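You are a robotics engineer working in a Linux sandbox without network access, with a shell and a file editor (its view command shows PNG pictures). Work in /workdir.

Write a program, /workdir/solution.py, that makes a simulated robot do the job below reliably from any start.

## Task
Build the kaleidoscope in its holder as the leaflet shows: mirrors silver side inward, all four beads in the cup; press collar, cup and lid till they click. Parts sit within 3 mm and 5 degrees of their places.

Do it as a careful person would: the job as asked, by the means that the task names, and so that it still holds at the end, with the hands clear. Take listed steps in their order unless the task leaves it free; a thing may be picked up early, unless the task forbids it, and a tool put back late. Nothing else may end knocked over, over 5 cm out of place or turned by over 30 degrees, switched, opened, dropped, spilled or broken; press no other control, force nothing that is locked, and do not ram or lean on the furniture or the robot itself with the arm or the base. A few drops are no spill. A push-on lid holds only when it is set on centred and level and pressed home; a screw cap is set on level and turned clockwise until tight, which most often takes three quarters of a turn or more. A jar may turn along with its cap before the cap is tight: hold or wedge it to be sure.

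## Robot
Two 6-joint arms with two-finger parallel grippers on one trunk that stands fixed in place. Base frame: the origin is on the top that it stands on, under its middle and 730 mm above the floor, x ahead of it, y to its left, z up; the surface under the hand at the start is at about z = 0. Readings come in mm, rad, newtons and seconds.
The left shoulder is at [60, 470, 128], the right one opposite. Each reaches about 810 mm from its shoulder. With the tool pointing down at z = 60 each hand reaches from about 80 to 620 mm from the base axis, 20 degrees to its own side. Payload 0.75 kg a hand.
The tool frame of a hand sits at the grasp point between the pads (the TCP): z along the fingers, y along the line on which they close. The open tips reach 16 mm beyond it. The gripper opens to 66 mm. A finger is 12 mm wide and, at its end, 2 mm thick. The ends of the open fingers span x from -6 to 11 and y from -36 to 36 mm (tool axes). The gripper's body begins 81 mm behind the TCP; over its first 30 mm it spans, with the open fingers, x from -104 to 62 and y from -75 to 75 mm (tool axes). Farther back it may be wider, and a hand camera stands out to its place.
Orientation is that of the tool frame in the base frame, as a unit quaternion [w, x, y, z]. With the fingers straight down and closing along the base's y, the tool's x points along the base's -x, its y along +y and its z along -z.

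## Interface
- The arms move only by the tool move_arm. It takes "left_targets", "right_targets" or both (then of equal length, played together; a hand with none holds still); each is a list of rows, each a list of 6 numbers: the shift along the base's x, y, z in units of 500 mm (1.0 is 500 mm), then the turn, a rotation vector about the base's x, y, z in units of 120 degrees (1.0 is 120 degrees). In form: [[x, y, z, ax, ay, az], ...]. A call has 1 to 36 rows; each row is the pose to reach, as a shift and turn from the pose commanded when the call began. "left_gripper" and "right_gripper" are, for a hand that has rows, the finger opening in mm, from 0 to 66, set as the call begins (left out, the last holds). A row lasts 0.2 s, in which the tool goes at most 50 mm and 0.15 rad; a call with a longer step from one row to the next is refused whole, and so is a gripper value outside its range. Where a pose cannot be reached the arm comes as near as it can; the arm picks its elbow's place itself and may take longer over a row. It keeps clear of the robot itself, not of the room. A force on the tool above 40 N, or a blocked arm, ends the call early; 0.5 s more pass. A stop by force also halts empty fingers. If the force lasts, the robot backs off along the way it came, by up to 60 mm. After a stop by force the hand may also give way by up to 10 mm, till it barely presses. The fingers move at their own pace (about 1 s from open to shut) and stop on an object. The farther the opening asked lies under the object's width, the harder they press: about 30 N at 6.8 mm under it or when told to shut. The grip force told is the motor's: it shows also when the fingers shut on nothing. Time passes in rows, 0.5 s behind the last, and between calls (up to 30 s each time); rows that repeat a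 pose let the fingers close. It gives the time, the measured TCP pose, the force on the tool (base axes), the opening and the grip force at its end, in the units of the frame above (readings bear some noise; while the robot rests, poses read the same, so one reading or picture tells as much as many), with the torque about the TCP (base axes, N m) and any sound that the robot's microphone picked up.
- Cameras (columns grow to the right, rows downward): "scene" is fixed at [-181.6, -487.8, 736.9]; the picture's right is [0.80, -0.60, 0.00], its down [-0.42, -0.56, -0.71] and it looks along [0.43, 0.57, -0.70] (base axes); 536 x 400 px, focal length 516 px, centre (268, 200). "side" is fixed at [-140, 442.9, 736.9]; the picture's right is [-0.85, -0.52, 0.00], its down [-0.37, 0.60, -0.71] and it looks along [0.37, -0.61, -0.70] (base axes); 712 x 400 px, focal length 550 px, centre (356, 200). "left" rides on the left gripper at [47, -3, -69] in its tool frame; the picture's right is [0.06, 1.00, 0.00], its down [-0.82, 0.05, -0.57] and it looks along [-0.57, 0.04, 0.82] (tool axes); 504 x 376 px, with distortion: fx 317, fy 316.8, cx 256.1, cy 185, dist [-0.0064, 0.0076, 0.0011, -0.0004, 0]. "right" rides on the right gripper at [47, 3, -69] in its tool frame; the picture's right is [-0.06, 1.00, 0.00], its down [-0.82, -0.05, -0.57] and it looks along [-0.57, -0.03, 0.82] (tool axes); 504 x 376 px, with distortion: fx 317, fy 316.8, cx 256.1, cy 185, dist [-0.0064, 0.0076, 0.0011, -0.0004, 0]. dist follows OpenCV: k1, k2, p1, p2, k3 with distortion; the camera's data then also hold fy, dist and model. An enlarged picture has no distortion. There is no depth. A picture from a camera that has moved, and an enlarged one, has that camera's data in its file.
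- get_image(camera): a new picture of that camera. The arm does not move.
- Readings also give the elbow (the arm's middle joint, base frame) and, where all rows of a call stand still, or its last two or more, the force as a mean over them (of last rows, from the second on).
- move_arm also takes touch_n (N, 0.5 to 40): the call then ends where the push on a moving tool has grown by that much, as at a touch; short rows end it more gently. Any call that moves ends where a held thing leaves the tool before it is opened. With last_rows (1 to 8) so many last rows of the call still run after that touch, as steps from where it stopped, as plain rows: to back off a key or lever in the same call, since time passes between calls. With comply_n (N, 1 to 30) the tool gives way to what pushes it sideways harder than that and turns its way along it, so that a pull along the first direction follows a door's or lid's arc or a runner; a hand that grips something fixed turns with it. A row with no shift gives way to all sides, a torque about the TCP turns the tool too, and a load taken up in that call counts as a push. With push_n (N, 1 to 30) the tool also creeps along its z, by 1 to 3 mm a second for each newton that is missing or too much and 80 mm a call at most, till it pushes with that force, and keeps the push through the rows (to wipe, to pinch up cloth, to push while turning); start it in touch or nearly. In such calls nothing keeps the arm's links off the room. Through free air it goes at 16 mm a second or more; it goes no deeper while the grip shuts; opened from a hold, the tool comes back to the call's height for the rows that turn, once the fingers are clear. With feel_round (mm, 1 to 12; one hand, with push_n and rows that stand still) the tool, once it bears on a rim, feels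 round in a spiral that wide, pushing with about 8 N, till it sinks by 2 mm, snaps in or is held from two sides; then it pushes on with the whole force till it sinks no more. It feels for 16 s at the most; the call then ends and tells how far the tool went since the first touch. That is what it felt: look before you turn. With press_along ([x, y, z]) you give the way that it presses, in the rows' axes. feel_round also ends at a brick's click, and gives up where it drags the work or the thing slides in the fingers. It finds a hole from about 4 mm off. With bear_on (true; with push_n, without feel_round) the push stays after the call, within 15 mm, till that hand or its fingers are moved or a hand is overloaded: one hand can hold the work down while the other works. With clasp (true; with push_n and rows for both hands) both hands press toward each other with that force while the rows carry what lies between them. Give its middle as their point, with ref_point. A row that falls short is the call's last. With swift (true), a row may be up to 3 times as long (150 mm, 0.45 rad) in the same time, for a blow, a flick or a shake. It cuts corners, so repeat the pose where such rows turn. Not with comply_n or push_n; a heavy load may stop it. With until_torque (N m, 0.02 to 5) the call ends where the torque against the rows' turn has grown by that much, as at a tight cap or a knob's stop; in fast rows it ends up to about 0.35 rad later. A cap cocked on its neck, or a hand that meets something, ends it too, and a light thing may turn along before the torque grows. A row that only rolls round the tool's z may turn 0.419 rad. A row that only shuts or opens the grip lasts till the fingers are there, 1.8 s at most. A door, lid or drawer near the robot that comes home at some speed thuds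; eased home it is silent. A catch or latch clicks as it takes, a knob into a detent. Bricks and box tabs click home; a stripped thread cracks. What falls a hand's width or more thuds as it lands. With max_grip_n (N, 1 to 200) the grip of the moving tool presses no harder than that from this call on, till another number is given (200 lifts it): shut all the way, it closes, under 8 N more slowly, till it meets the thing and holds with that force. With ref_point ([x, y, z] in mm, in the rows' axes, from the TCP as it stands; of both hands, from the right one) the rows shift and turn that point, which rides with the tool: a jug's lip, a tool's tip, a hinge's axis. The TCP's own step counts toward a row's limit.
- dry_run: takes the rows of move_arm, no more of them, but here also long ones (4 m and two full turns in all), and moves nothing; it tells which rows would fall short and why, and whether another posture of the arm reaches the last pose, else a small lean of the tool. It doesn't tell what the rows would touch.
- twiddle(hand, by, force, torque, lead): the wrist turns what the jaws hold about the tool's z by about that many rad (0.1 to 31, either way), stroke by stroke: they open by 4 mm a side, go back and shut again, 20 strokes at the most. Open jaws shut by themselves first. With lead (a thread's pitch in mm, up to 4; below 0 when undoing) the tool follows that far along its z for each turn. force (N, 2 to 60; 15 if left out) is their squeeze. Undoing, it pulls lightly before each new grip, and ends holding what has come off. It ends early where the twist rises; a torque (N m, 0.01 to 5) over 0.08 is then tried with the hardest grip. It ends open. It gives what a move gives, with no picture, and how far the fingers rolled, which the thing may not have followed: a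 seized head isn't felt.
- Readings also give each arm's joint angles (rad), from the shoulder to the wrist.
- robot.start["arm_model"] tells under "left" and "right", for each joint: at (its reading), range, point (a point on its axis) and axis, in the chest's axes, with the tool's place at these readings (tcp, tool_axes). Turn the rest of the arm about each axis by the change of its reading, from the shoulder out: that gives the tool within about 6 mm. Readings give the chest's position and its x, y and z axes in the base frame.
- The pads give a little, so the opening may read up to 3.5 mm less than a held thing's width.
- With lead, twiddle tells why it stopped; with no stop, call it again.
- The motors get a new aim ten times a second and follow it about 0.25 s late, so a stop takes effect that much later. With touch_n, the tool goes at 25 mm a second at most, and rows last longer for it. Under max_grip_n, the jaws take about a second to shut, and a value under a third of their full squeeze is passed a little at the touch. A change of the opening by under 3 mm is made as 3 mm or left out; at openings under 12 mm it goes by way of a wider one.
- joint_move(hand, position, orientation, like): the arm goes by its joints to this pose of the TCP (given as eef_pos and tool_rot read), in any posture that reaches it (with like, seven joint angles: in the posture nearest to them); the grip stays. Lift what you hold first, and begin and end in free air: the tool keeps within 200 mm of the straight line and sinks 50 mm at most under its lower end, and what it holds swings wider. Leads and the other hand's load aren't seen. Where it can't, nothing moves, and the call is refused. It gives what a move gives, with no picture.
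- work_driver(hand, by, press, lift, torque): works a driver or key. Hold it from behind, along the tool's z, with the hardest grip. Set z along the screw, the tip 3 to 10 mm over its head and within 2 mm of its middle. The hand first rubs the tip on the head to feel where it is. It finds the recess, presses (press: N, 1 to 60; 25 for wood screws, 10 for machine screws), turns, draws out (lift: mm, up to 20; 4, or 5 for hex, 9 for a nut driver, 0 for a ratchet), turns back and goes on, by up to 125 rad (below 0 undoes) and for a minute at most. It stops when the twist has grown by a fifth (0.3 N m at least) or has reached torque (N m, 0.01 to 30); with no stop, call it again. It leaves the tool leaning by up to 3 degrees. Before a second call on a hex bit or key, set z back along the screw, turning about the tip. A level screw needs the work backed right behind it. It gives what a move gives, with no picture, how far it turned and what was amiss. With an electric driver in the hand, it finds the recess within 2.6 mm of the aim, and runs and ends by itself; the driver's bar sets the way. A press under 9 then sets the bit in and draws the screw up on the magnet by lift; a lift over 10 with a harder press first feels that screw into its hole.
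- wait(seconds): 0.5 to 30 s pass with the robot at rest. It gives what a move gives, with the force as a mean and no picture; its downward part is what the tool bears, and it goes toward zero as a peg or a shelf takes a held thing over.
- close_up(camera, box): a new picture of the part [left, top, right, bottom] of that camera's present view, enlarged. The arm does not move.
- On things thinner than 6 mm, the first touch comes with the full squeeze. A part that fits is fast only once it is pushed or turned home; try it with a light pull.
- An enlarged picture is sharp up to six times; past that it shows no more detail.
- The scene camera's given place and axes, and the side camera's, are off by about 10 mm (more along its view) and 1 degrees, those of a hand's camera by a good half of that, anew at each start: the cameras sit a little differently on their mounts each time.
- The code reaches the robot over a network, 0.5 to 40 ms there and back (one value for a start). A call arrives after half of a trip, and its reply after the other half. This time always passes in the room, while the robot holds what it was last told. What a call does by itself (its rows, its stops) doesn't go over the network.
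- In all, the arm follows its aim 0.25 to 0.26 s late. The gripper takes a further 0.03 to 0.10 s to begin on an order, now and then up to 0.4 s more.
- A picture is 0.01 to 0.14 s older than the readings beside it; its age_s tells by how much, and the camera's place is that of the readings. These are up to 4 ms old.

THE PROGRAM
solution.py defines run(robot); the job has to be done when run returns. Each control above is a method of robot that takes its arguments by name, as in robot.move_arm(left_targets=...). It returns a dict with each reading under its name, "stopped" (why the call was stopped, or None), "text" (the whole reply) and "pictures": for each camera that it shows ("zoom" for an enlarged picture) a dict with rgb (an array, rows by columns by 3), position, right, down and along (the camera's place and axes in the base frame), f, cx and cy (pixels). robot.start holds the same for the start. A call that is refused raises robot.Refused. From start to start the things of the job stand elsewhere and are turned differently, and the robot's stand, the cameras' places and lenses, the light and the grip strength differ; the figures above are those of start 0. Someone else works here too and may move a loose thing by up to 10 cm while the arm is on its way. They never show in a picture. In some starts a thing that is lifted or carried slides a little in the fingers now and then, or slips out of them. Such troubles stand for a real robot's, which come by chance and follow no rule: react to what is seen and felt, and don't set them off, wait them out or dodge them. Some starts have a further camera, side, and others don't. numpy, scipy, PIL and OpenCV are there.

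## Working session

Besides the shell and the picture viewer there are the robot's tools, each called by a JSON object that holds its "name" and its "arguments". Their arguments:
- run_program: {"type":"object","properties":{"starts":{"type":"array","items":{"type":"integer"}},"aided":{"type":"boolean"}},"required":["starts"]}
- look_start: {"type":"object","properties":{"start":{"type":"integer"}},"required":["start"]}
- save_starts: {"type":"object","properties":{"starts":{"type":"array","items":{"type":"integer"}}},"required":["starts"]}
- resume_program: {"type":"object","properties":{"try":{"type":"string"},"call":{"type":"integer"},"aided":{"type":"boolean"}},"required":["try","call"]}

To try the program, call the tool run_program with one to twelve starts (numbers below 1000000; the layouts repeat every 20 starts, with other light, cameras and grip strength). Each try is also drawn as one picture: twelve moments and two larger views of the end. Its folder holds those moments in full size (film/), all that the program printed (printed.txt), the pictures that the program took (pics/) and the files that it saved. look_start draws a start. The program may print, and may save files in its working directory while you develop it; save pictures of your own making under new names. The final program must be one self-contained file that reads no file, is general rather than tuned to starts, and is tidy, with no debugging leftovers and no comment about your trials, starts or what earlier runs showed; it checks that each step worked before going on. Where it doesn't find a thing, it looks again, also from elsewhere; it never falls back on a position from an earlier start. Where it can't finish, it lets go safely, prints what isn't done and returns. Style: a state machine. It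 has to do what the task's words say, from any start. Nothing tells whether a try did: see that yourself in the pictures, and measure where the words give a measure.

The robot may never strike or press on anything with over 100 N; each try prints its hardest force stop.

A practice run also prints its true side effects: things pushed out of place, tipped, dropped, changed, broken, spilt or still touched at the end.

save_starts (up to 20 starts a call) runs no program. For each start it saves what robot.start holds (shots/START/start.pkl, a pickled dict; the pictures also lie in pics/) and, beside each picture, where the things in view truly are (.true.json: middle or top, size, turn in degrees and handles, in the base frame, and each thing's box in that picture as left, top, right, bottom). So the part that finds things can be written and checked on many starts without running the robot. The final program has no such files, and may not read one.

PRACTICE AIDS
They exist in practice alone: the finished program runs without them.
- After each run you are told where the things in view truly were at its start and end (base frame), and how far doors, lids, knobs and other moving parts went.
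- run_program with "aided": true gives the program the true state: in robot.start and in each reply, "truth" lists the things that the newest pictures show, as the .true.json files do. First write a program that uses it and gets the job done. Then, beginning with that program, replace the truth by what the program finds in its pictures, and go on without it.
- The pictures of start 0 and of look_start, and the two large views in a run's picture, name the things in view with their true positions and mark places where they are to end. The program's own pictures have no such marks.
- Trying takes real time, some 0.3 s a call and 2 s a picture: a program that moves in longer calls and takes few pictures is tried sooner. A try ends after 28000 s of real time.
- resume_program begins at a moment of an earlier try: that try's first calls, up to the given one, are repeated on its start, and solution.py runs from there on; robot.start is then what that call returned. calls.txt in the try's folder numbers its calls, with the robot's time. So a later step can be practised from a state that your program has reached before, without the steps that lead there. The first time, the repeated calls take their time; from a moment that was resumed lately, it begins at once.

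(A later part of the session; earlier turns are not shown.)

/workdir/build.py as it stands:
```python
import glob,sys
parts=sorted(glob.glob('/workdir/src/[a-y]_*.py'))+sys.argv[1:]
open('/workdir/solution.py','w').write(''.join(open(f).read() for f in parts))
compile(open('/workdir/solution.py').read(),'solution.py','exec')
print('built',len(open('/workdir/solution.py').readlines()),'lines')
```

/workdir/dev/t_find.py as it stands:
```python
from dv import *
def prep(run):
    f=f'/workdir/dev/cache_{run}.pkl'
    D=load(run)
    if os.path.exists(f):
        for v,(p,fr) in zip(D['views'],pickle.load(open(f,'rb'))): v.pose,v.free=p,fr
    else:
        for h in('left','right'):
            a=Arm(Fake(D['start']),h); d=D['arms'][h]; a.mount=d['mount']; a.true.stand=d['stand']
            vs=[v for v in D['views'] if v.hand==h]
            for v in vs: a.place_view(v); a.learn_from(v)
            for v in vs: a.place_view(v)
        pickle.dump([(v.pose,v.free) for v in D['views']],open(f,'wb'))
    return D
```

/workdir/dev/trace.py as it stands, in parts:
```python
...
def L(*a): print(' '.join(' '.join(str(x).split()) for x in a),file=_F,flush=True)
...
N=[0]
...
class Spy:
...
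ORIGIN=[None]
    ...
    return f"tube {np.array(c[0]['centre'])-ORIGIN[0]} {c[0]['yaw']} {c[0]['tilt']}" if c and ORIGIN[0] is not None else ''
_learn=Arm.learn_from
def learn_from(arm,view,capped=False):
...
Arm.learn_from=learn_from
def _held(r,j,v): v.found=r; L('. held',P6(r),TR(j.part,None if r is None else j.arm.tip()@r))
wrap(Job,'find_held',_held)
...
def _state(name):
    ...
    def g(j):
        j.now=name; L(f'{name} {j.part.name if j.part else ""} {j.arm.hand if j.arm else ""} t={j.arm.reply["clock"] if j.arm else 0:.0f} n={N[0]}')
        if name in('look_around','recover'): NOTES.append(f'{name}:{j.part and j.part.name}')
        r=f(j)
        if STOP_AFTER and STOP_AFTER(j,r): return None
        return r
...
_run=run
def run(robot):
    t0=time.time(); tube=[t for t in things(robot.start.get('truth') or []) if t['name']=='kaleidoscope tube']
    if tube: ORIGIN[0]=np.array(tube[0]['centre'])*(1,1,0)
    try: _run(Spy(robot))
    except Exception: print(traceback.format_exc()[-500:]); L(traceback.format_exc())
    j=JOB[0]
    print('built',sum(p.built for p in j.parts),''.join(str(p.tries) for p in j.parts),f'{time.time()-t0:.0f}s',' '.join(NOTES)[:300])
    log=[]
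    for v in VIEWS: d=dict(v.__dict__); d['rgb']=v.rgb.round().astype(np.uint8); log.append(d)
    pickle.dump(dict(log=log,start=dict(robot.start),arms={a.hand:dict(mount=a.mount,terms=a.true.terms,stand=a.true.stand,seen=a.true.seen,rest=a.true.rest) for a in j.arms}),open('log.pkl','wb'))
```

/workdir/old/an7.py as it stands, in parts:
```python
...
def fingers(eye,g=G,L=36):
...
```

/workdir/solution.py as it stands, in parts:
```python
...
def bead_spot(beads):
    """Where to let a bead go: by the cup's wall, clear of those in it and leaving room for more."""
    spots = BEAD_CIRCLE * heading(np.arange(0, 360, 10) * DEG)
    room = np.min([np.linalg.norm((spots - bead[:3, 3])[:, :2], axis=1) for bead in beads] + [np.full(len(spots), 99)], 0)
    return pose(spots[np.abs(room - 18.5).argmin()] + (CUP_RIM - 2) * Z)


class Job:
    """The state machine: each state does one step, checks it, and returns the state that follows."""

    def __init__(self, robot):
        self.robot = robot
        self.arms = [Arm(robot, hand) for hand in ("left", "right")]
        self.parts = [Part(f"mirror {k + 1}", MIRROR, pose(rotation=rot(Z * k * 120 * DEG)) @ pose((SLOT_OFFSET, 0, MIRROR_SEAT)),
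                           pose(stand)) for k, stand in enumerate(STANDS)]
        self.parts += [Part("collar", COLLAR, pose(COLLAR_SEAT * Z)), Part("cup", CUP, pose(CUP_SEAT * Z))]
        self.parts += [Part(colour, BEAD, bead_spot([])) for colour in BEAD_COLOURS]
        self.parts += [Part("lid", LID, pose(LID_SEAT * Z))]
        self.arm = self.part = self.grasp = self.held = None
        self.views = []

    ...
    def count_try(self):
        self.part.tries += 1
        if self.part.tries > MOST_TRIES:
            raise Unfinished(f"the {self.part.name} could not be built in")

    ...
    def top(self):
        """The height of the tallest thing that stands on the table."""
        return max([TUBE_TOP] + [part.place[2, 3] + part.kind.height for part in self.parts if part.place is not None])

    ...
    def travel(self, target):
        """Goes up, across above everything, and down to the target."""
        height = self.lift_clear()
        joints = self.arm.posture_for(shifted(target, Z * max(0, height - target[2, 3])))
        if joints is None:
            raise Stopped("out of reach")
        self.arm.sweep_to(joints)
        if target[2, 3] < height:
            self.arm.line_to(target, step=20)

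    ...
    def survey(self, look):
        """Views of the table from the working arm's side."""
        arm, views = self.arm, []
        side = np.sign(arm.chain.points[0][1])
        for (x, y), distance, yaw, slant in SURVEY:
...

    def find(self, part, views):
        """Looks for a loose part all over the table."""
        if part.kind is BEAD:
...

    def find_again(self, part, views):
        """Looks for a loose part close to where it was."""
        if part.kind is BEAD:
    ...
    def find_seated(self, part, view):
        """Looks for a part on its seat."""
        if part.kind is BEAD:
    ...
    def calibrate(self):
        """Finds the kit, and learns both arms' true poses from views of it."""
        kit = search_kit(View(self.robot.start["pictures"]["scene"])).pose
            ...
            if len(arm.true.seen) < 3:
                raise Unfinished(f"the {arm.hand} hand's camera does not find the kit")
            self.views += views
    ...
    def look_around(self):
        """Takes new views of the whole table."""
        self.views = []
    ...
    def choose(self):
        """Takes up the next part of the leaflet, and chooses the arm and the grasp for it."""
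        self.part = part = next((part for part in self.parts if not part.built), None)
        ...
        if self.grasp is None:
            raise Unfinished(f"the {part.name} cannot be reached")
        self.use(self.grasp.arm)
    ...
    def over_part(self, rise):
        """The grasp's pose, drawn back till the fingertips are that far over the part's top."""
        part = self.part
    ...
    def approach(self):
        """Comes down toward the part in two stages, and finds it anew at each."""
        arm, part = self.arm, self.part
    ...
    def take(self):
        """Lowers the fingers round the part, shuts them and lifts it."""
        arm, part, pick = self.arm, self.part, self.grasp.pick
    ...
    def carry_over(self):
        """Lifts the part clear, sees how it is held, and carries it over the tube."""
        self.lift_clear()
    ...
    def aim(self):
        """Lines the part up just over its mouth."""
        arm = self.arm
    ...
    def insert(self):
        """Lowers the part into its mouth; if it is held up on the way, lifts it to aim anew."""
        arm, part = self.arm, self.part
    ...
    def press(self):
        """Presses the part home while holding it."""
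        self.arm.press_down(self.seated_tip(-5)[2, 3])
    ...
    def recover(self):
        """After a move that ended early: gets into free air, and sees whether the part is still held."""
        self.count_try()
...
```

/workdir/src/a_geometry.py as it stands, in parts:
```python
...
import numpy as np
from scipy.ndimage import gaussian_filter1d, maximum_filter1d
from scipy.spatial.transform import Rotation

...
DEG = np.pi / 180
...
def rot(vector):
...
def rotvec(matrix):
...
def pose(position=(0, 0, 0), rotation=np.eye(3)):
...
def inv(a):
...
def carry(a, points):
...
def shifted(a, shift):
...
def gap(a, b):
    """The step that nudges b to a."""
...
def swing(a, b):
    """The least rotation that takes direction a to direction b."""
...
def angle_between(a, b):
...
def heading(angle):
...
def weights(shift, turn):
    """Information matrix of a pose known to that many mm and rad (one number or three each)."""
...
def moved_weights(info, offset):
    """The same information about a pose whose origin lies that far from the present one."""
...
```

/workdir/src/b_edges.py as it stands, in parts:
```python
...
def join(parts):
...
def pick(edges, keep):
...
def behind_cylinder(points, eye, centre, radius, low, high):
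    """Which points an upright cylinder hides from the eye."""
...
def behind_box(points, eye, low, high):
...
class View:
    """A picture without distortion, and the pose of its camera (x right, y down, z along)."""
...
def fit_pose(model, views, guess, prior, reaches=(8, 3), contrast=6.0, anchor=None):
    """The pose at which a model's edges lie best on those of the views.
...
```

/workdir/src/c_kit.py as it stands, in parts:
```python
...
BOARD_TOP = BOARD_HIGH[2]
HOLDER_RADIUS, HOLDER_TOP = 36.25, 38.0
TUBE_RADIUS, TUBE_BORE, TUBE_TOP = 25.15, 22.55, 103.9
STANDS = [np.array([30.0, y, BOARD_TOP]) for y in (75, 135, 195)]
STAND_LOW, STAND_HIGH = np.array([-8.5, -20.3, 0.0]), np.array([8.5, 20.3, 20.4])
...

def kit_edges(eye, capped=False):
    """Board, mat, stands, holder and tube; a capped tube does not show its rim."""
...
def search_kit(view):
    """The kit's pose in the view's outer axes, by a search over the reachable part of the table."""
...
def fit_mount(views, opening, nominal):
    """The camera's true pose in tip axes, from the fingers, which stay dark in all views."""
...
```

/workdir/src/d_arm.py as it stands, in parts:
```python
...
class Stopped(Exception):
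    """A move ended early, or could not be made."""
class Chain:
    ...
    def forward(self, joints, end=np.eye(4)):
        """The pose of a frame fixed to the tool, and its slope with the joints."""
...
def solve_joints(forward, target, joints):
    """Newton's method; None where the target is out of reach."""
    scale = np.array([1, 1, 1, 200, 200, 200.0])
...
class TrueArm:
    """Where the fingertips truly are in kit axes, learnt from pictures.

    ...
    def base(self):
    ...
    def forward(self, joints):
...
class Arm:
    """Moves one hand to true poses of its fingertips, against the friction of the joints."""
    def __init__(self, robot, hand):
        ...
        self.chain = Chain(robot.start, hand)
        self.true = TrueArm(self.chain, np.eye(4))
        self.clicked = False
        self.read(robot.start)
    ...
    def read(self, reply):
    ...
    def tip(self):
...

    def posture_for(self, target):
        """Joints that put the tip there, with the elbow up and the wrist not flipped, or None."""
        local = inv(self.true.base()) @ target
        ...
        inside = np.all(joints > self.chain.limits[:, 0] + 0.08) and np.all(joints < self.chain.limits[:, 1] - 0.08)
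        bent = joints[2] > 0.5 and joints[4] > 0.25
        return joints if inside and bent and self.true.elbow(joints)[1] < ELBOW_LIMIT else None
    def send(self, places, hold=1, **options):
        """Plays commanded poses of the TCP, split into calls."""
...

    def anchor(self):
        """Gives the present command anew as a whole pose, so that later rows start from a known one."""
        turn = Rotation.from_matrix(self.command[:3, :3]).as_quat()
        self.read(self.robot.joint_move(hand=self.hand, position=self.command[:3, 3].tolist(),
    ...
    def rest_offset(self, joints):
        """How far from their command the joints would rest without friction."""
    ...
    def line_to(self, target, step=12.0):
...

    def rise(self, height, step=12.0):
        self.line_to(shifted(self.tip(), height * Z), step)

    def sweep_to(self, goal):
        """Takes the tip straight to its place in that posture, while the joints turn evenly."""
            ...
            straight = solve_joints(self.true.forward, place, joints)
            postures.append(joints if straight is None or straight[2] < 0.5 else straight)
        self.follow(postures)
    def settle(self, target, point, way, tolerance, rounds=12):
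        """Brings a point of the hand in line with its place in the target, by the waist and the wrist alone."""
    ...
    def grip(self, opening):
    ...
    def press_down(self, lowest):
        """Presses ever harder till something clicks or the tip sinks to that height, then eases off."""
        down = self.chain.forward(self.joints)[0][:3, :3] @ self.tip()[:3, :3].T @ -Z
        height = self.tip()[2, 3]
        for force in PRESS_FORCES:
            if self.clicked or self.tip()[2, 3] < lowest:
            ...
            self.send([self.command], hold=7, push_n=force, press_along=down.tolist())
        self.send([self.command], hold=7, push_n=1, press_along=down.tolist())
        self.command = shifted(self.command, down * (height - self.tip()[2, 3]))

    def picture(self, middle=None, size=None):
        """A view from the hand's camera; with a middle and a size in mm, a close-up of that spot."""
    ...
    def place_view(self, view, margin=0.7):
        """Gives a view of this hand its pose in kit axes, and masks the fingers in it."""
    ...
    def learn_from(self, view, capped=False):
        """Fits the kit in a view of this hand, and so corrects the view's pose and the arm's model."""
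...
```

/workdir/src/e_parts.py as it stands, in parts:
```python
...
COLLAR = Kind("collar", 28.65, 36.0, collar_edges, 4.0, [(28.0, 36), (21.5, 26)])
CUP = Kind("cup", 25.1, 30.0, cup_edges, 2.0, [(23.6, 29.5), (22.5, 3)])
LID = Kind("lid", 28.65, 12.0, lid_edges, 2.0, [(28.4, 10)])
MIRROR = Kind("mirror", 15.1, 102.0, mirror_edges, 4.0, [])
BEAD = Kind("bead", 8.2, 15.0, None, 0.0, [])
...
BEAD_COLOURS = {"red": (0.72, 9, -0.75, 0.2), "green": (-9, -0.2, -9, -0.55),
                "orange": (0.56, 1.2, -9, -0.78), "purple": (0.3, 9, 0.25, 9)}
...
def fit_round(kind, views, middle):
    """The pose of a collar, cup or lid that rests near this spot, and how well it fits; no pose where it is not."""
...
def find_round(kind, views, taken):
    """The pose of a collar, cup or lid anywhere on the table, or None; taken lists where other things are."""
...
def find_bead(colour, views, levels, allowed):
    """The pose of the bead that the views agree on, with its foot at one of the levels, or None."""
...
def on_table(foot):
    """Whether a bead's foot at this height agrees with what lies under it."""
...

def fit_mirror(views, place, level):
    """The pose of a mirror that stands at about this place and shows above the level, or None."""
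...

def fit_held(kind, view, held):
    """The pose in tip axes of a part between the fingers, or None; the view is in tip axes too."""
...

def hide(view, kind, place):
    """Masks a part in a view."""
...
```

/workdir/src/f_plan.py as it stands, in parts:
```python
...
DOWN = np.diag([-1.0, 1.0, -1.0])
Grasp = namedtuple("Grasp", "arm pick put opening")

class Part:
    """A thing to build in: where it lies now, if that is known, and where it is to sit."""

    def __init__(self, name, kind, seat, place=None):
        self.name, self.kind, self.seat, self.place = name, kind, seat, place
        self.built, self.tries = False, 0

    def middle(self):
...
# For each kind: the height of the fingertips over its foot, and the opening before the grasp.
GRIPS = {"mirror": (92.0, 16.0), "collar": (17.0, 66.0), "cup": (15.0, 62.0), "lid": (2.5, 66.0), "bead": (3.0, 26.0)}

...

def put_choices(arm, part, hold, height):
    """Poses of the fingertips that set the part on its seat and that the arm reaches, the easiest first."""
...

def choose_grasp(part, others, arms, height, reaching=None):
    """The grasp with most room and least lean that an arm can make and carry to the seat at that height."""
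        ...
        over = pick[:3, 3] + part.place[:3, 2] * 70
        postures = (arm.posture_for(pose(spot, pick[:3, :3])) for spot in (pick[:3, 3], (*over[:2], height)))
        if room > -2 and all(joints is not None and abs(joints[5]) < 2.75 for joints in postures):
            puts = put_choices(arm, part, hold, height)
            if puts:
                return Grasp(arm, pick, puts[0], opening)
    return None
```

View /workdir/pics/m.png

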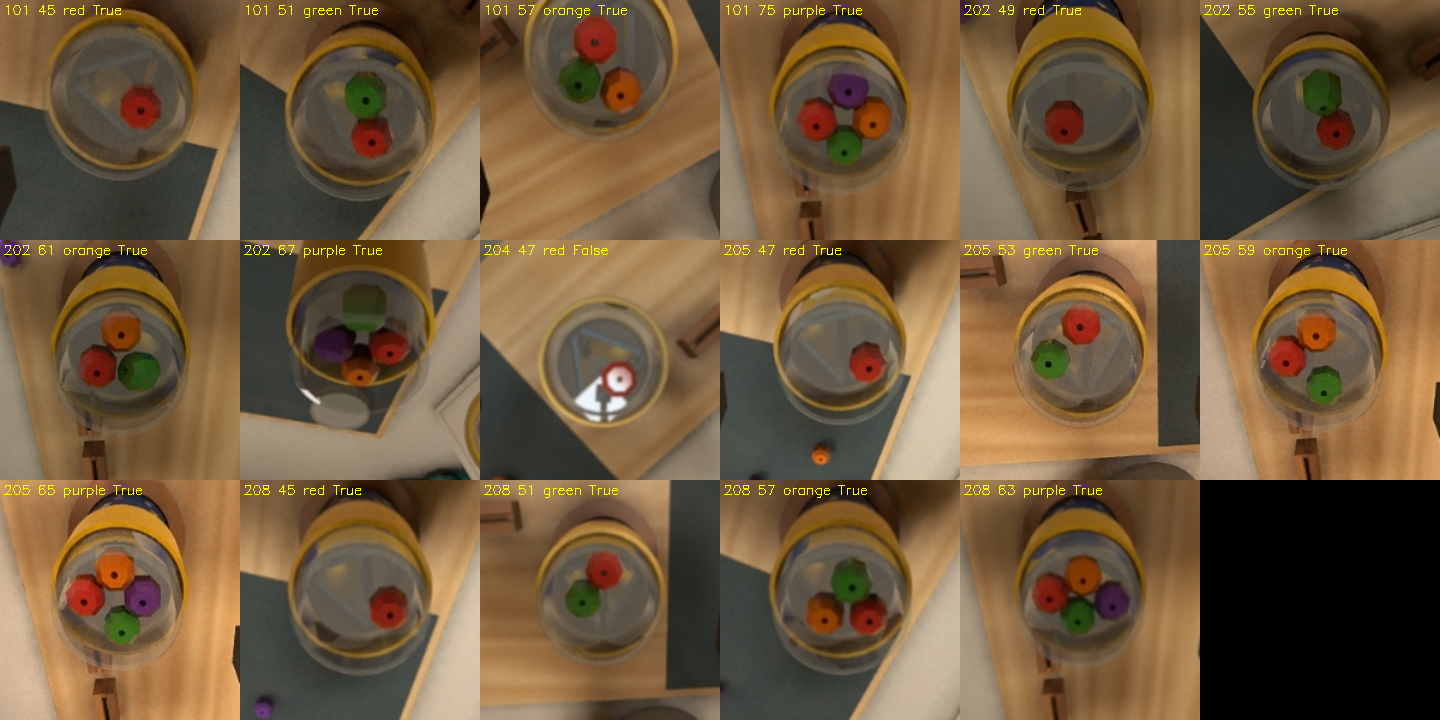

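```bash
cd /workdir; cp -r src old/src_ctx5; python3 - <<'E'
import re
def sub(f,a,b,n=1):
    s=open(f).read(); assert s.count(a)>=1,(f,a); open(f,'w').write(s.replace(a,b,n))
# ---- parts
s=open('src/e_parts.py').read()
a=s.index('def fit_held'); b=s.index('def hide(')
new='''def fit_held(kind, views, held):
    """The pose in tip axes of a part between the fingers, or None; the views are in tip axes too."""
    def attempt(guess, shift, turn, reaches):
        prior = moved_weights(weights((shift, 1, shift), np.array([1.5, turn, 1.5]) * DEG), held[:3, 3])
        return fit_pose(kind.edges, views, guess, prior, reaches, kind.contrast, held)

    best = attempt(held, 0.8, 2, (8, 3))
    turns = range(-6, 7, 3) if kind is MIRROR else range(-14, 15, 7)
    slid = max((attempt(pose((aside, 0, deeper), rot(Y * turn * DEG)) @ held, 4, 8, (14, 6, 3))
                for aside in (-4, 0, 4) for deeper in (-3, 2, 7) for turn in turns), key=lambda fit: fit.found)
    best = slid if slid.found > 1.04 * best.found + 1 else best
    return best.pose if best.found > 40 and best.share > 0.45 else None


'''
open('src/e_parts.py','w').write(s[:a]+new+s[b:])
sub('src/a_geometry.py','from scipy.ndimage import gaussian_filter1d, maximum_filter1d\n','')
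# ---- arm
sub('src/d_arm.py','''    def anchor(self):
        """Gives the present command anew as a whole pose, so that later rows start from a known one."""
''','''    def relax(self):
        """Commands the pose where the arm is, so that it presses on nothing, as a whole pose."""
        self.command = self.chain.forward(self.joints - self.rest_offset(self.joints))[0]
        self.anchor()

    def anchor(self):
        """Gives the present command anew as a whole pose, so that later rows start from a known one."""
''')
sub('src/d_arm.py','''    def rise(self, height, step=12.0):
        self.line_to(shifted(self.tip(), height * Z), step)
''','''    def rise_to(self, height, step=12.0):
        """Goes straight up till the tip is seen to be that high."""
        for _ in range(3):
            if self.tip()[2, 3] > height - 3:
                return
            self.line_to(shifted(self.tip(), (height - self.tip()[2, 3]) * Z), step)
        if self.tip()[2, 3] < height - 6:
            raise Stopped("the hand does not come up")
''')
sub('src/d_arm.py','''        height = self.tip()[2, 3]
        for force''','''        for force''')
sub('src/d_arm.py','''        self.send([self.command], hold=7, push_n=1, press_along=down.tolist())
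        self.command = shifted(self.command, down * (height - self.tip()[2, 3]))
''','''        self.relax()
''')
sub('src/d_arm.py','''    def posture_for(self, target):
        """Joints that put the tip there, with the elbow up and the wrist not flipped, or None."""''','''    def posture_for(self, target, least_bend=0.4):
        """Joints that put the tip there, with the elbow up and the wrist not flipped, or None."""''')
sub('src/d_arm.py','bent = joints[2] > 0.5 and','bent = joints[2] > least_bend and')
sub('src/d_arm.py','straight[2] < 0.5 else','straight[2] < 0.4 else')
# ---- plan
sub('src/f_plan.py','"mirror": (92.0, 16.0)','"mirror": (85.0, 16.0)')
s=open('src/f_plan.py').read()
a=s.index('def put_choices'); b=s.index('def choose_grasp')
new='''def choose_put(arm, part, hold, height, least_bend):
    """The easiest pose of the fingertips that sets the part on its seat from that height, or None."""
    choices = []
    for turn in [0.0] if part.kind is MIRROR else np.arange(0, 360, 15) * DEG:
        put = part.seat @ pose(rotation=rot(Z * turn)) @ hold
        joints = arm.posture_for(pose((*put[:2, 3], height), put[:3, :3]), least_bend)
        if joints is not None and arm.posture_for(put) is not None:
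            choices.append((0.3 * abs(joints[5]) + 2 * abs(np.sin(joints[5])) + 3 * abs(joints[3]) - 2 * min(joints[2], 1.1), put))
    return min(choices, key=lambda choice: choice[0], default=(0, None))[1]


'''
s=s[:a]+new+s[b:]
s=s.replace('''        postures = (arm.posture_for(pose(spot, pick[:3, :3])) for spot in (pick[:3, 3], (*over[:2], height)))
''','''        postures = (arm.posture_for(pose(spot, pick[:3, :3]), PLANNED_BEND) for spot in (pick[:3, 3], (*over[:2], height)))
''').replace('''            puts = put_choices(arm, part, hold, height)
            if puts:
                return Grasp(arm, pick, puts[0], opening)
''','''            put = choose_put(arm, part, hold, height, PLANNED_BEND)
            if put is not None:
                return Grasp(arm, pick, put, opening)
''').replace('''Grasp = namedtuple(''','''PLANNED_BEND = 0.6
Grasp = namedtuple(''')
open('src/f_plan.py','w').write(s)
E
sed -n 1,60p dev/t_plan.py
```

```text
exec(open('dev/t_find.py').read())
def setup(run):
    D=prep(run); arms=[]
    for h in('left','right'):
        a=Arm(Fake(D['start']),h); d=D['arms'][h]; a.mount=d['mount']; a.true.stand=d['stand']; a.true.terms=d['terms']; a.true.seen=d['seen']; a.true.rest=d['rest']; arms.append(a)
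    f=f'dev/cache_parts_{run}.pkl'
    if not os.path.exists(f):
        P={}; taken=[(np.zeros(3),36)]
        for kind in(COLLAR,LID,CUP): P[kind.name]=find_round(kind,D['views'],taken); taken.append((P[kind.name][:3,3],kind.radius))
        for c in BEAD_COLOURS: P[c]=find_bead(c,D['views'],(0,12),on_table)
        pickle.dump(P,open(f,'wb'))
    P=pickle.load(open(f,'rb'))
    parts=[Part(f'm{k}',MIRROR,pose(rotation=rot(Z*k*120*DEG))@pose((11.8,0,15)),pose(STANDS[k])) for k in range(3)]
    parts+=[Part('collar',COLLAR,pose(94*Z),P['collar']),Part('cup',CUP,pose(120*Z),P['cup'])]+[Part(c,BEAD,pose((12,0,146)),P[c]) for c in BEAD_COLOURS]+[Part('lid',LID,pose(141*Z),P['lid'])]
    return arms,parts
for run in RUNS:
    arms,parts=setup(run); s=run[-3:]; t0=time.time()
    for p in parts:
        o=[q for q in parts if q is not p]
        g=choose_grasp(p,o,arms,219 if p.kind is MIRROR else 190)
        if g is None: s+=f' {p.name}:NONE'
        else: s+=f' {p.name[:3]}:{g.arm.hand[0]}{clearance(g.pick,g.opening,o,arms[0].true.base()):.0f}'+(f'/{angle_between(g.pick[:3,2],-Z)/DEG:.0f},{angle_between(g.put[:3,2],-Z)/DEG:.0f}' if p.kind is not MIRROR else '')
        p.place=p.seat if p.kind is not BEAD else None
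    print(s,round(time.time()-t0))
```

```bash
cd /workdir; python3 - <<'E'
def sub(f,a,b,n=1):
    s=open(f).read(); assert s.count(a)>=1,(f,a); open(f,'w').write(s.replace(a,b,n))
s=open('src/e_parts.py').read()
a=s.index('def fit_mirror'); b=s.index('def fit_held')
new='''def among_kit(kind, place):
    """The edge model of a part at about this place, less what the kit hides."""
    def model(eye):
        edges = kind.edges(eye)
        return pick(edges, ~behind_kit(carry(place, edges.point), carry(place, eye)))

    return model


def fit_mirror(views, place):
    """The pose of a mirror that stands in a stand or a slot at about this place, or None."""
    prior = weights((0.5, 0.7, 0.3), np.array([0.5, 1, 2]) * DEG)
    fit = fit_pose(among_kit(MIRROR, place), views, place, prior, (10, 4), MIRROR.contrast)
    return fit.pose if fit.found > 15 and fit.share > 0.4 else None


'''
open('src/e_parts.py','w').write(s[:a]+new+s[b:])
sub('src/c_kit.py','''def kit_edges(eye, capped=False):''','''def behind_kit(points, eye):
    hidden = behind_cylinder(points, eye, (0, 0), HOLDER_RADIUS + 1, 0, HOLDER_TOP + 1)
    hidden |= behind_cylinder(points, eye, (0, 0), TUBE_RADIUS + 1, 0, TUBE_TOP + 0.5)
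    for stand in STANDS:
        hidden |= behind_box(points, eye, stand + STAND_LOW, stand + STAND_HIGH + 2 * Z)
    return hidden


def kit_edges(eye, capped=False):''')
E
cat > src/g_job.py <<'E'


# ---------------------------------------------------------------- the job

SLOT_OFFSET, MIRROR_SEAT, COLLAR_SEAT, CUP_SEAT, LID_SEAT = 11.8, 16.0, 94.0, 120.0, 141.0
CUP_FLOOR, CUP_RIM, BEAD_CIRCLE = CUP_SEAT + 3.9, CUP_SEAT + CUP.height, 12.6
MOUTHS = {"mirror": TUBE_TOP, "collar": TUBE_TOP, "cup": COLLAR_SEAT + COLLAR.height, "bead": CUP_RIM, "lid": CUP_RIM}
PUSH_OPENINGS = {"collar": 44, "cup": 35, "lid": 0}
MOST_TRIES, MOST_MISHAPS = 12, 15

# Views of the left arm, mirrored for the right: the spot looked at, distance, yaw and slant in degrees.
SURVEY = [((-10, 50), 330, -90, 22), ((30, 110), 330, -150, 20), ((-10, 170), 300, -80, 8),
          ((-60, 120), 330, -20, 15), ((-20, 130), 320, 45, 22)]
# Places of the fingertips for a look at the top of the tube, in tip axes.
CHECK_SPOTS = [(12, 0, -38), (-5, 30, -38), (35, -20, -38)]
WATCHED = 150 * Z


class Unfinished(Exception):
    pass


def bead_spot(beads):
    """Where to let a bead go: by the cup's wall, clear of those in it and leaving room for more."""
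    spots = BEAD_CIRCLE * heading(np.arange(0, 360, 10) * DEG)
    room = np.min([np.linalg.norm((spots - bead[:3, 3])[:, :2], axis=1) for bead in beads] + [np.full(len(spots), 99)], 0)
    return pose(spots[np.abs(room - 18.5).argmin()] + (CUP_RIM - 2) * Z)


def in_cup(foot):
    return foot[2] > TUBE_TOP and np.hypot(*foot[:2]) < 18


def park_pose(arm):
    return arm.true.base() @ pose((270, 390 * arm.side, 230), DOWN)


def watch_pose(arm, seat):
    """A pose from which the hand's camera sees both a face and an edge of a mirror over this seat."""
    bearings = arm.side * np.arange(50, 101, 10) * DEG
    bearing = max(bearings, key=lambda angle: abs(heading(angle) @ seat[:3, 0] * (heading(angle) @ seat[:3, 1])))
    turn = rot(Z * (bearing + np.pi)) @ rot(Y * -7 * DEG) @ DOWN
    return pose(WATCHED + 330 * heading(bearing) + 170 * Z - turn @ arm.mount[:3, 3], turn)


class Job:
    """The state machine: each state does one step, checks it, and returns the state that follows."""

    def __init__(self, robot):
        self.robot = robot
        self.arms = [Arm(robot, hand) for hand in ("left", "right")]
        self.parts = [Part(f"mirror {k + 1}", MIRROR, pose(rotation=rot(Z * k * 120 * DEG)) @ pose((SLOT_OFFSET, 0, MIRROR_SEAT)),
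                           pose(stand)) for k, stand in enumerate(STANDS)]
        self.parts += [Part("collar", COLLAR, pose(COLLAR_SEAT * Z)), Part("cup", CUP, pose(CUP_SEAT * Z))]
        self.parts += [Part(f"{colour} bead", BEAD, bead_spot([]), colour=colour) for colour in BEAD_COLOURS]
        self.parts += [Part("lid", LID, pose(LID_SEAT * Z))]
        self.arm, self.idle = self.arms
        self.part = self.grasp = self.held = None
        self.views, self.mishaps = [], 0

    def others(self):
        return [part for part in self.parts if part is not self.part]

    def count_try(self):
        self.part.tries += 1
        if self.part.tries > MOST_TRIES:
            raise Unfinished(f"the {self.part.name} could not be built in")

    # ---- getting about

    def top(self):
        """The height of the tallest thing that stands on the table."""
        return max([TUBE_TOP] + [part.top() for part in self.parts if part.place is not None])

    def cruise(self, kind=None):
        return self.top() + (GRIPS["mirror"][0] + 18 if kind is MIRROR else 40)

    def lift_clear(self, arm):
        height = self.cruise(self.part.kind if self.held is not None and arm is self.arm else None)
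        arm.rise_to(height, step=25)
        return height

    def travel(self, arm, target):
        """Goes up, across above everything, and down to the target."""
        if np.all(np.abs(gap(target, arm.tip())) < (8, 8, 8, 0.05, 0.05, 0.05)):
            return
        height = self.lift_clear(arm)
        joints = arm.posture_for(shifted(target, Z * max(0, height - target[2, 3])))
        if joints is None:
            raise Stopped("out of reach")
        arm.sweep_to(joints)
        if target[2, 3] < height:
            arm.line_to(target, step=20)

    def use(self, arm, station=park_pose):
        """Makes this the working arm, and sends the other to its station."""
        self.arm, self.idle = sorted(self.arms, key=lambda other: other is not arm)
        self.travel(self.idle, station(self.idle))

    # ---- looking

    def look(self, arm, *close_up):
        view = arm.picture(*close_up)
        if self.held is not None:
            hide(view, self.part.kind, self.arm.tip() @ self.held)
        arm.learn_from(view, any(part.built for part in self.parts if part.kind is COLLAR))
        arm.place_view(view)
        return view

    def survey(self, look):
        """Views of the table from the working arm's side."""
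        arm, views = self.arm, []
        for (x, y), distance, yaw, slant in SURVEY:
            turn = rot(Z * arm.side * yaw * DEG) @ rot(Y * (35 - slant) * DEG) @ DOWN
            camera = pose(rotation=turn) @ arm.mount
            target = pose((x, arm.side * y, BOARD_TOP) - camera[:3, 2] * distance - camera[:3, 3], turn)
            if arm.posture_for(target) is not None:
                self.travel(arm, target)
                views.append(look(arm))
        return views

    def find(self, part, views):
        """Looks for a loose part all over the table."""
        if part.kind is BEAD:
            return find_bead(part.colour, views, (0, BOARD_TOP), on_table)
        if part.kind is MIRROR:
            return fit_mirror(views, pose(STANDS[self.parts.index(part)]))
        taken = [(other.middle(), other.kind.radius) for other in self.parts
                 if other is not part and other.place is not None and other.kind in (COLLAR, LID, CUP)]
        return find_round(part.kind, views, taken + [(np.zeros(3), HOLDER_RADIUS)])

    def find_again(self, part, views):
        """Looks for a loose part close to where it was."""
        if part.kind is BEAD:
            return find_bead(part.colour, views, (0, BOARD_TOP),
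                             lambda foot: on_table(foot) and np.linalg.norm(foot - part.place[:3, 3]) < 25)
        if part.kind is MIRROR:
            return fit_mirror(views, part.place)
        return fit_round(part.kind, views, part.middle())[0]

    def find_held(self, watched):
        """Finds how the part lies between the fingers. A mirror is seen edge on, so the idle hand looks too."""
        arm, kind = self.arm, self.part.kind
        views = [self.look(arm)]
        if kind is BEAD or (kind is MIRROR and not watched):
            return self.held
        if kind is MIRROR:
            views[0].free[:] = 1
            views.append(self.look(self.idle, WATCHED, 170))
        views = [copy.copy(view) for view in views]
        for view in views:
            view.pose = inv(arm.tip()) @ view.pose
        held = fit_held(kind, views, self.held)
        return self.held if held is None else held

    def find_seated(self, part, view):
        """Looks for a part on its seat."""
        if part.kind is BEAD:
            return find_bead(part.colour, [view], (CUP_FLOOR, CUP_FLOOR + 10), in_cup)
        if part.kind is MIRROR:
            return fit_mirror([view, self.look(self.idle, TUBE_TOP * Z, 120)], part.seat)
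        fit = fit_pose(part.kind.edges, [view], part.seat, weights(2, 2 * DEG), (10, 5, 3), part.kind.contrast)
        return fit.pose if fit.share > 0.45 else None

    def holding(self):
        """Whether the opening of the shut fingers fits the part."""
        kind = self.part.kind
        return self.arm.opening > 0.5 if kind is MIRROR else abs(self.arm.opening + 1.5 - 2 * kind.radius) < 4

    # ---- where the hand has to be

    def over_part(self, rise):
        """The grasp's pose, drawn back till the fingertips are that far over the part's top."""
        part = self.part
        return shifted(self.grasp.pick, part.place[:3, 2] * (part.kind.height - GRIPS[part.kind.name][0] + rise))

    def seated_tip(self, height):
        """The tip's pose with the part's foot at that height over its seat, turned as planned."""
        part = self.part
        now = self.grasp.put @ self.held
        turn = part.seat[:3, :3] if part.kind is MIRROR else swing(now[:3, 2], Z) @ now[:3, :3]
        aside = 0.9 * heading(2.4 * part.misses) if part.misses > 1 else 0
        return pose((*part.seat[:2, 3], height) + aside * np.ones(3), turn) @ inv(self.held)

    def foot_height(self):
        return carry(self.arm.tip(), self.held[:3, 3])[2]

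    # ---- states

    def calibrate(self):
        """Finds the kit, and learns both arms' true poses from views of it."""
        for arm in self.arms:
            arm.sweep_to(arm.posture_for(park_pose(arm)))
            arm.anchor()
        kit = search_kit(View(self.robot.get_image(camera="scene")["pictures"]["scene"])).pose
        for arm in self.arms:
            arm.true = TrueArm(arm.chain, inv(pose(kit[:3, 3] * (1, 1, 0), rot(Z * rotvec(kit[:3, :3])[2]))))
        for arm in self.arms[::-1]:
            self.use(arm)
            views = self.survey(Arm.picture)
            arm.mount = fit_mount(views, arm.opening, arm.mount)[0]
            for view in views:
                arm.place_view(view)
                arm.learn_from(view)
            for view in views:
                arm.place_view(view)
            if len(arm.true.seen) < 3:
                raise Unfinished(f"the {arm.hand} hand's camera does not find the kit")
            self.views += views
        return self.find_parts

    def find_parts(self):
        for kind in (COLLAR, LID, CUP, BEAD, MIRROR):
            for part in self.parts:
                if part.kind is kind and not part.built:
                    part.place = self.find(part, self.views)
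        return self.choose

    def look_around(self):
        """Takes new views of the whole table."""
        self.views = []
        for arm in (self.arm, self.idle):
            self.use(arm)
            self.lift_clear(arm)
            arm.grip(66)
            self.views += self.survey(self.look)
        for part in self.parts:
            if not part.built:
                part.place = None
        return self.find_parts

    def choose(self):
        """Takes up the next part of the leaflet, and chooses the arm and the grasp for it."""
        self.part = part = next((part for part in self.parts if not part.built), None)
        if part is None:
            return self.finish
        self.count_try()
        if part.place is None:
            return self.look_around
        if part.kind is BEAD:
            part.seat = bead_spot([other.place for other in self.parts if other.kind is BEAD and other.built])
        self.grasp = choose_grasp(part, self.others(), self.arms, self.cruise(part.kind))
        if self.grasp is None:
            raise Unfinished(f"the {part.name} cannot be reached")
        if part.kind is MIRROR:
            self.use(self.grasp.arm, lambda idle: watch_pose(idle, part.seat))
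            self.look(self.idle)
        else:
            self.use(self.grasp.arm)
        return self.approach

    def approach(self):
        """Comes down toward the part in two stages, and finds it anew at each."""
        arm, part = self.arm, self.part
        self.lift_clear(arm)
        arm.grip(self.grasp.opening)
        self.travel(arm, self.over_part(60))
        for rise in (60, 14):
            if rise < 60:
                arm.line_to(self.over_part(rise))
            view = self.look(arm)
            place = self.find_again(part, [view])
            if place is None:
                part.place = self.find(part, [view])
                return self.choose
            hold = inv(part.place) @ self.grasp.pick
            turn = place[:3, :3] if part.kind is MIRROR else swing(part.place[:3, 2], place[:3, 2]) @ part.place[:3, :3]
            moved = np.linalg.norm(place[:3, 3] - part.place[:3, 3]) + 50 * angle_between(place[:3, 2], part.place[:3, 2])
            part.place = pose(place[:3, 3], turn)
            if moved > 8:
                return self.choose
            self.grasp = self.grasp._replace(pick=part.place @ hold)
        return self.take

    def take(self):
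        """Lowers the fingers round the part, shuts them and lifts it."""
        arm, part, pick = self.arm, self.part, self.grasp.pick
        way = -part.place[:3, 2]
        arm.line_to(self.over_part(5))
        arm.settle(pick, np.zeros(3), way, 0.8)
        arm.line_to(shifted(pick, -2 * way), step=6)
        arm.settle(pick, np.zeros(3), way, 0.8, rounds=4)
        for _ in range(3):
            short = (pick[:3, 3] - arm.tip()[:3, 3]) @ way
            if short > 1.2:
                arm.line_to(shifted(arm.tip(), short * way))
        if (pick[:3, 3] - arm.tip()[:3, 3]) @ way < 3.5:
            arm.grip(0)
            if self.holding():
                self.held, part.place = inv(arm.tip()) @ part.place, None
                self.held[1, 3] = 0
                arm.line_to(shifted(arm.tip(), -way * (35 if part.kind is MIRROR else 15)), step=8)
                return self.carry_over
            arm.grip(self.grasp.opening)
        arm.line_to(self.over_part(30))
        return self.look_around

    def carry_over(self):
        """Lifts the part clear, sees how it is held, and carries it over the tube."""
        arm, part = self.arm, self.part
        height = self.lift_clear(arm)
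        self.held = self.find_held(watched=False)
        put = choose_put(arm, part, inv(self.held), height, 0.45)
        if put is not None:
            self.grasp = self.grasp._replace(put=put)
        self.travel(arm, self.seated_tip(self.top() + 14))
        return self.aim

    def aim(self):
        """Lines the part up just over its mouth."""
        arm, mouth = self.arm, MOUTHS[self.part.kind.name]
        for height in (mouth + 8, mouth + 4):
            self.held = self.find_held(watched=True)
            if not self.holding():
                raise Stopped("the part is gone")
            if height > mouth + 4:
                arm.settle(self.seated_tip(height), self.held[:3, 3], Z, 1.0, rounds=5)
            arm.line_to(self.seated_tip(height), step=6)
            arm.settle(self.seated_tip(height), self.held[:3, 3], Z, 0.5, rounds=8)
        if self.part.kind is BEAD:
            arm.line_to(self.seated_tip(self.part.seat[2, 3]))
            return self.release
        return self.insert

    def insert(self):
        """Lowers the part into its mouth; if it is held up on the way, lifts it to aim anew."""
        arm, part = self.arm, self.part
        mouth = MOUTHS[part.kind.name]
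        arm.clicked = False
        heights = [mouth - 7]
        if part.kind is MIRROR:
            heights += [65, max(MIRROR_SEAT + 1, TUBE_TOP + 3 - self.seated_tip(0)[2, 3])]
        for height in heights:
            arm.line_to(self.seated_tip(height), step=4 if height > 80 else 8)
            if self.foot_height() > height + (4 if height > 80 else 7):
                arm.rise_to(self.seated_tip(mouth + 14)[2, 3], step=8)
                part.misses += 1
                self.count_try()
                return self.aim
        return self.release if part.kind is MIRROR else self.press

    def press(self):
        """Presses the part home while holding it."""
        self.arm.press_down(self.seated_tip(self.part.seat[2, 3] - 6)[2, 3])
        self.part.clicked = self.arm.clicked
        return self.release

    def release(self):
        arm, part = self.arm, self.part
        arm.grip({"mirror": 9, "bead": 22}.get(part.kind.name, 66))
        self.held, part.place = None, part.seat
        arm.rise_to(self.top() + 14, step=8)
        return self.check

    def check(self):
        """Sees that the part sits where it should; of beads, that all put in so far are in the cup."""
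        arm, part, turn = self.arm, self.part, self.grasp.put[:3, :3]
        part.place, top = part.seat, max(self.top(), part.seat[2, 3] + (0 if part.kind is BEAD else part.kind.height))
        unseen = [other for other in self.parts if other is part or (other.built and other.kind is part.kind is BEAD)]
        for spot in CHECK_SPOTS:
            target = pose(top * Z + turn @ spot, turn)
            if unseen and arm.posture_for(target) is not None:
                self.travel(arm, target)
                arm.grip(66)
                view = self.look(arm)
                for other in list(unseen):
                    place = self.find_seated(other, view)
                    if place is not None:
                        other.place, other.built = place, True
                        unseen.remove(other)
        for other in unseen:
            other.place, other.built = None, False
        if part.built and part.kind.name in PUSH_OPENINGS and not part.clicked:
            return self.push_home
        return self.choose

    def push_home(self):
        """Presses a part that lies on its seat with the fingertips, till it clicks."""
        arm, part = self.arm, self.part
        self.count_try()
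        target = pose((0, 0, part.top() + 5), self.grasp.put[:3, :3])
        arm.grip(PUSH_OPENINGS[part.kind.name])
        arm.line_to(target, step=8)
        arm.settle(target, np.zeros(3), Z, 0.6)
        arm.clicked = False
        arm.line_to(shifted(target, -8 * Z), step=4)
        arm.press_down(part.seat[2, 3] + part.kind.height - 14)
        part.clicked = arm.clicked or part.pushed
        part.pushed = True
        arm.rise_to(self.top() + 14, step=8)
        return self.check

    def recover(self):
        """After a move that ended early: gets into free air, and sees whether the part is still held."""
        self.mishaps += 1
        if self.mishaps > MOST_MISHAPS:
            raise Unfinished("the arms were stopped too often")
        for arm in self.arms:
            arm.relax()
        if not self.views:
            return self.calibrate
        if self.held is not None and self.holding():
            return self.carry_over
        if self.held is None:
            return self.look_around
        self.held = None
        self.lift_clear(self.arm)
        return self.check

    def give_up(self):
        """Puts a part that is still held back where it was taken."""
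        self.part, part = None, self.part
        if self.held is not None and self.grasp is not None:
            self.part = part
            self.travel(self.arm, shifted(self.grasp.pick, 40 * Z))
            self.arm.line_to(shifted(self.grasp.pick, Z), step=6)
            self.arm.grip(self.grasp.opening)
            self.held = None
        return self.finish

    def finish(self):
        for arm in (self.arm, self.idle):
            self.travel(arm, park_pose(arm))
        return None
E
cat > src/h_run.py <<'E'


def run(robot):
    job = Job(robot)
    state, ending = job.calibrate, False
    while state is not None:
        try:
            state = state()
        except (Stopped, robot.Refused):
            state = None if ending else job.recover
        except Unfinished as reason:
            print("Giving up:", reason)
            state, ending = job.give_up, True
    left = [part.name for part in job.parts if not part.built]
    print("Not done: " + ", ".join(left) if left else "The kaleidoscope is built.")
E
python3 - <<'E'
def sub(f,a,b,n=1):
    s=open(f).read(); assert s.count(a)>=1,(f,a); open(f,'w').write(s.replace(a,b,n))
sub('src/f_plan.py','''    def __init__(self, name, kind, seat, place=None):
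        self.name, self.kind, self.seat, self.place = name, kind, seat, place
        self.built, self.tries = False, 0
''','''    def __init__(self, name, kind, seat, place=None, colour=None):
        self.name, self.kind, self.seat, self.place, self.colour = name, kind, seat, place, colour
        self.built = self.clicked = self.pushed = False
        self.tries = self.misses = 0

    def top(self):
        return self.place[2, 3] + self.kind.height
''')
sub('src/d_arm.py','''        self.true = TrueArm(self.chain, np.eye(4))
''','''        self.side = np.sign(self.chain.points[0][1])
        self.true = TrueArm(self.chain, np.eye(4))
''')
t='dev/trace.py'
sub(t,'''def _held(r,j,v): v.found=r; L(''','''def _held(r,j,watched): VIEWS[-1].found=r; VIEWS[-1].tip=j.arm.tip(); L(''')
sub(t,'''        j.now=name; L(f'{name} {j.part.name if j.part else ""} {j.arm.hand if j.arm else ""} t={j.arm.reply["clock"] if j.arm else 0:.0f} n={N[0]}')''','''        j.now=name; L(f'{name} {j.part.name if j.part else ""} {j.arm.hand if j.arm else ""} t={j.arm.reply["clock"] if j.arm else 0:.0f} n={N[0]}')
        if name=='push_home': NOTES.append(f'{name}:{j.part.name}')''')
sub(t,'''    try: _run(Spy(robot))''','''    else: ORIGIN[0]=np.array([183.,40,0])
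    try: _run(Spy(robot))''')
sub(t,'''_learn=Arm.learn_from''','''_fh=fit_held
def fit_held(kind,views,held):
    r=_fh(kind,views,held)
    if r is None: L('. NOFIT'); NOTES.append('nofit:'+kind.name)
    elif np.abs(gap(r,held)[:3]).max()>3: NOTES.append(f'slid:{kind.name}{gap(r,held)[:3].round(0)}')
    return r
fit_held=fit_held
_learn=Arm.learn_from''')
E
cat > dev/stop3.py <<'E'

STOP_AFTER=lambda j,r: j.now=='check' and j.part.name=='mirror 3'
E
python3 build.py dev/stop3.py dev/trace.py
```

```text
built 1671 lines
```

{"name": "run_program", "arguments": {"starts": [203,208], "aided": true}}

```text
start 203: the program ran to its end; ended at 271 s after 218 calls; force stops 0; side effects: none; picture: runs/013_start203/film.png
truly, at the start (base frame, mm): mirror strip middle [213.0, 235.0, 63.0], turned -90.0 degrees; mirror strip middle [213.0, 175.0, 63.0], turned -90.0 degrees; mirror strip middle [213.0, 115.0, 63.0], turned -90.0 degrees; faceted bead middle [133.0, 110.0, 20.0], turned 32.0 degrees; faceted bead middle [251.0, 118.0, 20.0], turned -22.0 degrees; faceted bead middle [180.0, 105.0, 20.0], turned -38.0 degrees; faceted bead middle [133.0, -89.0, 20.0], turned 101.0 degrees; tube collar middle [99.0, 269.0, 30.0], turned 79.0 degrees; bead cup middle [252.0, -58.0, 27.0], turned 114.0 degrees; frosted lid middle [188.0, -181.0, 18.0], turned 172.0 degrees; kaleidoscope tube middle [183.0, 40.0, 58.0], turned -90.0 degrees; kaleidoscope leaflet middle [490.0, 4.0, 133.0], turned -89.0 degrees; kit board middle [163.0, 40.0, 19.0], turned -90.0 degrees; yellow painted t-shirt middle [396.0, 409.0, 32.0], its own corners (two of the hem, then the upper outer ends) [[317.0, 405.0, 1.0], [389.0, 413.0, 1.0], [445.0, 311.0,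 1.0], [341.0, 486.0, 1.0]], the middle of its top edge [480.0, 387.0, 5.0], 20% lying open; teal painting smock middle [399.0, -317.0, 24.0], its own corners (two of the hem, then the upper outer ends) [[412.0, -221.0, 5.0], [487.0, -403.0, 3.0], [423.0, -360.0, 8.0], [344.0, -323.0, 3.0]], the middle of its top edge [465.0, -293.0, 1.0], 20% lying open
truly, at the end (base frame, mm): mirror strip middle [177.0, 30.0, 67.0], turned 150.0 degrees; mirror strip middle [178.0, 49.0, 67.0], turned 30.0 degrees; mirror strip middle [195.0, 39.0, 67.0], turned -90.0 degrees; faceted bead middle [133.0, 110.0, 20.0], turned 32.0 degrees; faceted bead middle [251.0, 118.0, 20.0], turned -23.0 degrees; faceted bead middle [180.0, 105.0, 20.0], turned -38.0 degrees; faceted bead middle [133.0, -89.0, 20.0], turned 100.0 degrees; tube collar middle [99.0, 269.0, 30.0], turned 79.0 degrees; bead cup middle [252.0, -58.0, 27.0], turned 114.0 degrees; frosted lid middle [188.0, -181.0, 18.0], turned 172.0 degrees; kaleidoscope tube middle [183.0, 40.0, 58.0], turned -90.0 degrees; kit board middle [163.0, 40.0, 19.0], turned -90.0 degrees; teal painting smock middle [399.0, -317.0, 24.0], its own corners (two of the hem, then the upper outer ends) [[412.0, -221.0, 5.0], [487.0, -403.0, 3.0], [423.0, -360.0, 8.0], [344.0, -323.0, 3.0]], the middle of its top edge [465.0, -293.0, 1.0], 20% lying open; kaleidoscope leaflet middle [490.0, 4.0, 133.0], turned -89.0 degrees; yellow painted t-shirt middle [396.0, 409.0, 32.0], its own corners (two of the hem, then the upper outer ends) [[317.0, 405.0, 1.0], [389.0, 413.0, 1.0], [445.0, 311.0, 1.0], [341.0, 486.0, 1.0]], the middle of its top edge [480.0, 387.0, 5.0], 20% lying open
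Not done: collar, cup, red bead, green bead, orange bead, purple bead, lid
built 3 1140000000 453s

start 208: the program ran to its end; ended at 232 s after 178 calls; force stops 0; side effects: none; picture: runs/013_start208/film.png
truly, at the start (base frame, mm): mirror strip middle [213.0, 235.0, 63.0], turned -90.0 degrees; mirror strip middle [213.0, 175.0, 63.0], turned -90.0 degrees; mirror strip middle [213.0, 115.0, 63.0], turned -90.0 degrees; faceted bead middle [96.0, 94.0, 20.0], turned 49.0 degrees; faceted bead middle [64.0, -155.0, 20.0], turned -165.0 degrees; faceted bead middle [177.0, 149.0, 20.0], turned -116.0 degrees; faceted bead middle [136.0, -116.0, 20.0], turned -103.0 degrees; tube collar middle [95.0, 250.0, 30.0], turned -45.0 degrees; bead cup middle [208.0, -55.0, 27.0], turned 90.0 degrees; frosted lid middle [243.0, -159.0, 18.0], turned -162.0 degrees; kaleidoscope leaflet middle [441.0, 25.0, 133.0], turned -88.0 degrees; kaleidoscope tube middle [183.0, 40.0, 58.0], turned -90.0 degrees; teal painting smock middle [399.0, -317.0, 24.0], its own corners (two of the hem, then the upper outer ends) [[412.0, -221.0, 5.0], [487.0, -403.0, 3.0], [423.0, -360.0, 8.0], [344.0, -323.0, 3.0]], the middle of its top edge [465.0, -293.0, 1.0], 20% lying open; kit board middle [163.0, 40.0, 19.0], turned -90.0 degrees; yellow painted t-shirt middle [396.0, 409.0, 32.0], its own corners (two of the hem, then the upper outer ends) [[317.0, 405.0, 1.0], [389.0, 413.0, 1.0], [445.0, 311.0, 1.0], [341.0, 486.0, 1.0]], the middle of its top edge [480.0, 387.0, 5.0], 20% lying open
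truly, at the end (base frame, mm): mirror strip middle [177.0, 30.0, 67.0], turned 150.0 degrees; mirror strip middle [177.0, 49.0, 67.0], turned 29.0 degrees; mirror strip middle [194.0, 40.0, 67.0], turned -90.0 degrees; faceted bead middle [96.0, 94.0, 20.0], turned 49.0 degrees; faceted bead middle [64.0, -155.0, 20.0], turned -165.0 degrees; faceted bead middle [177.0, 149.0, 20.0], turned -116.0 degrees; faceted bead middle [136.0, -116.0, 20.0], turned -103.0 degrees; tube collar middle [95.0, 250.0, 30.0], turned -45.0 degrees; bead cup middle [208.0, -55.0, 27.0], turned 90.0 degrees; frosted lid middle [243.0, -159.0, 18.0], turned -162.0 degrees; kaleidoscope tube middle [183.0, 40.0, 58.0], turned -90.0 degrees; kit board middle [163.0, 40.0, 19.0], turned -90.0 degrees; kaleidoscope leaflet middle [441.0, 25.0, 133.0], turned -88.0 degrees; teal painting smock middle [399.0, -317.0, 24.0], its own corners (two of the hem, then the upper outer ends) [[412.0, -221.0, 5.0], [487.0, -403.0, 3.0], [423.0, -360.0, 8.0], [344.0, -323.0, 3.0]], the middle of its top edge [465.0, -293.0, 1.0], 20% lying open; yellow painted t-shirt middle [396.0, 409.0, 32.0], its own corners (two of the hem, then the upper outer ends) [[317.0, 405.0, 1.0], [389.0, 413.0, 1.0], [445.0, 311.0, 1.0], [341.0, 486.0, 1.0]], the middle of its top edge [480.0, 387.0, 5.0], 20% lying open
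Not done: collar, cup, red bead, green bead, orange bead, purple bead, lid
built 3 1120000000 392s
```

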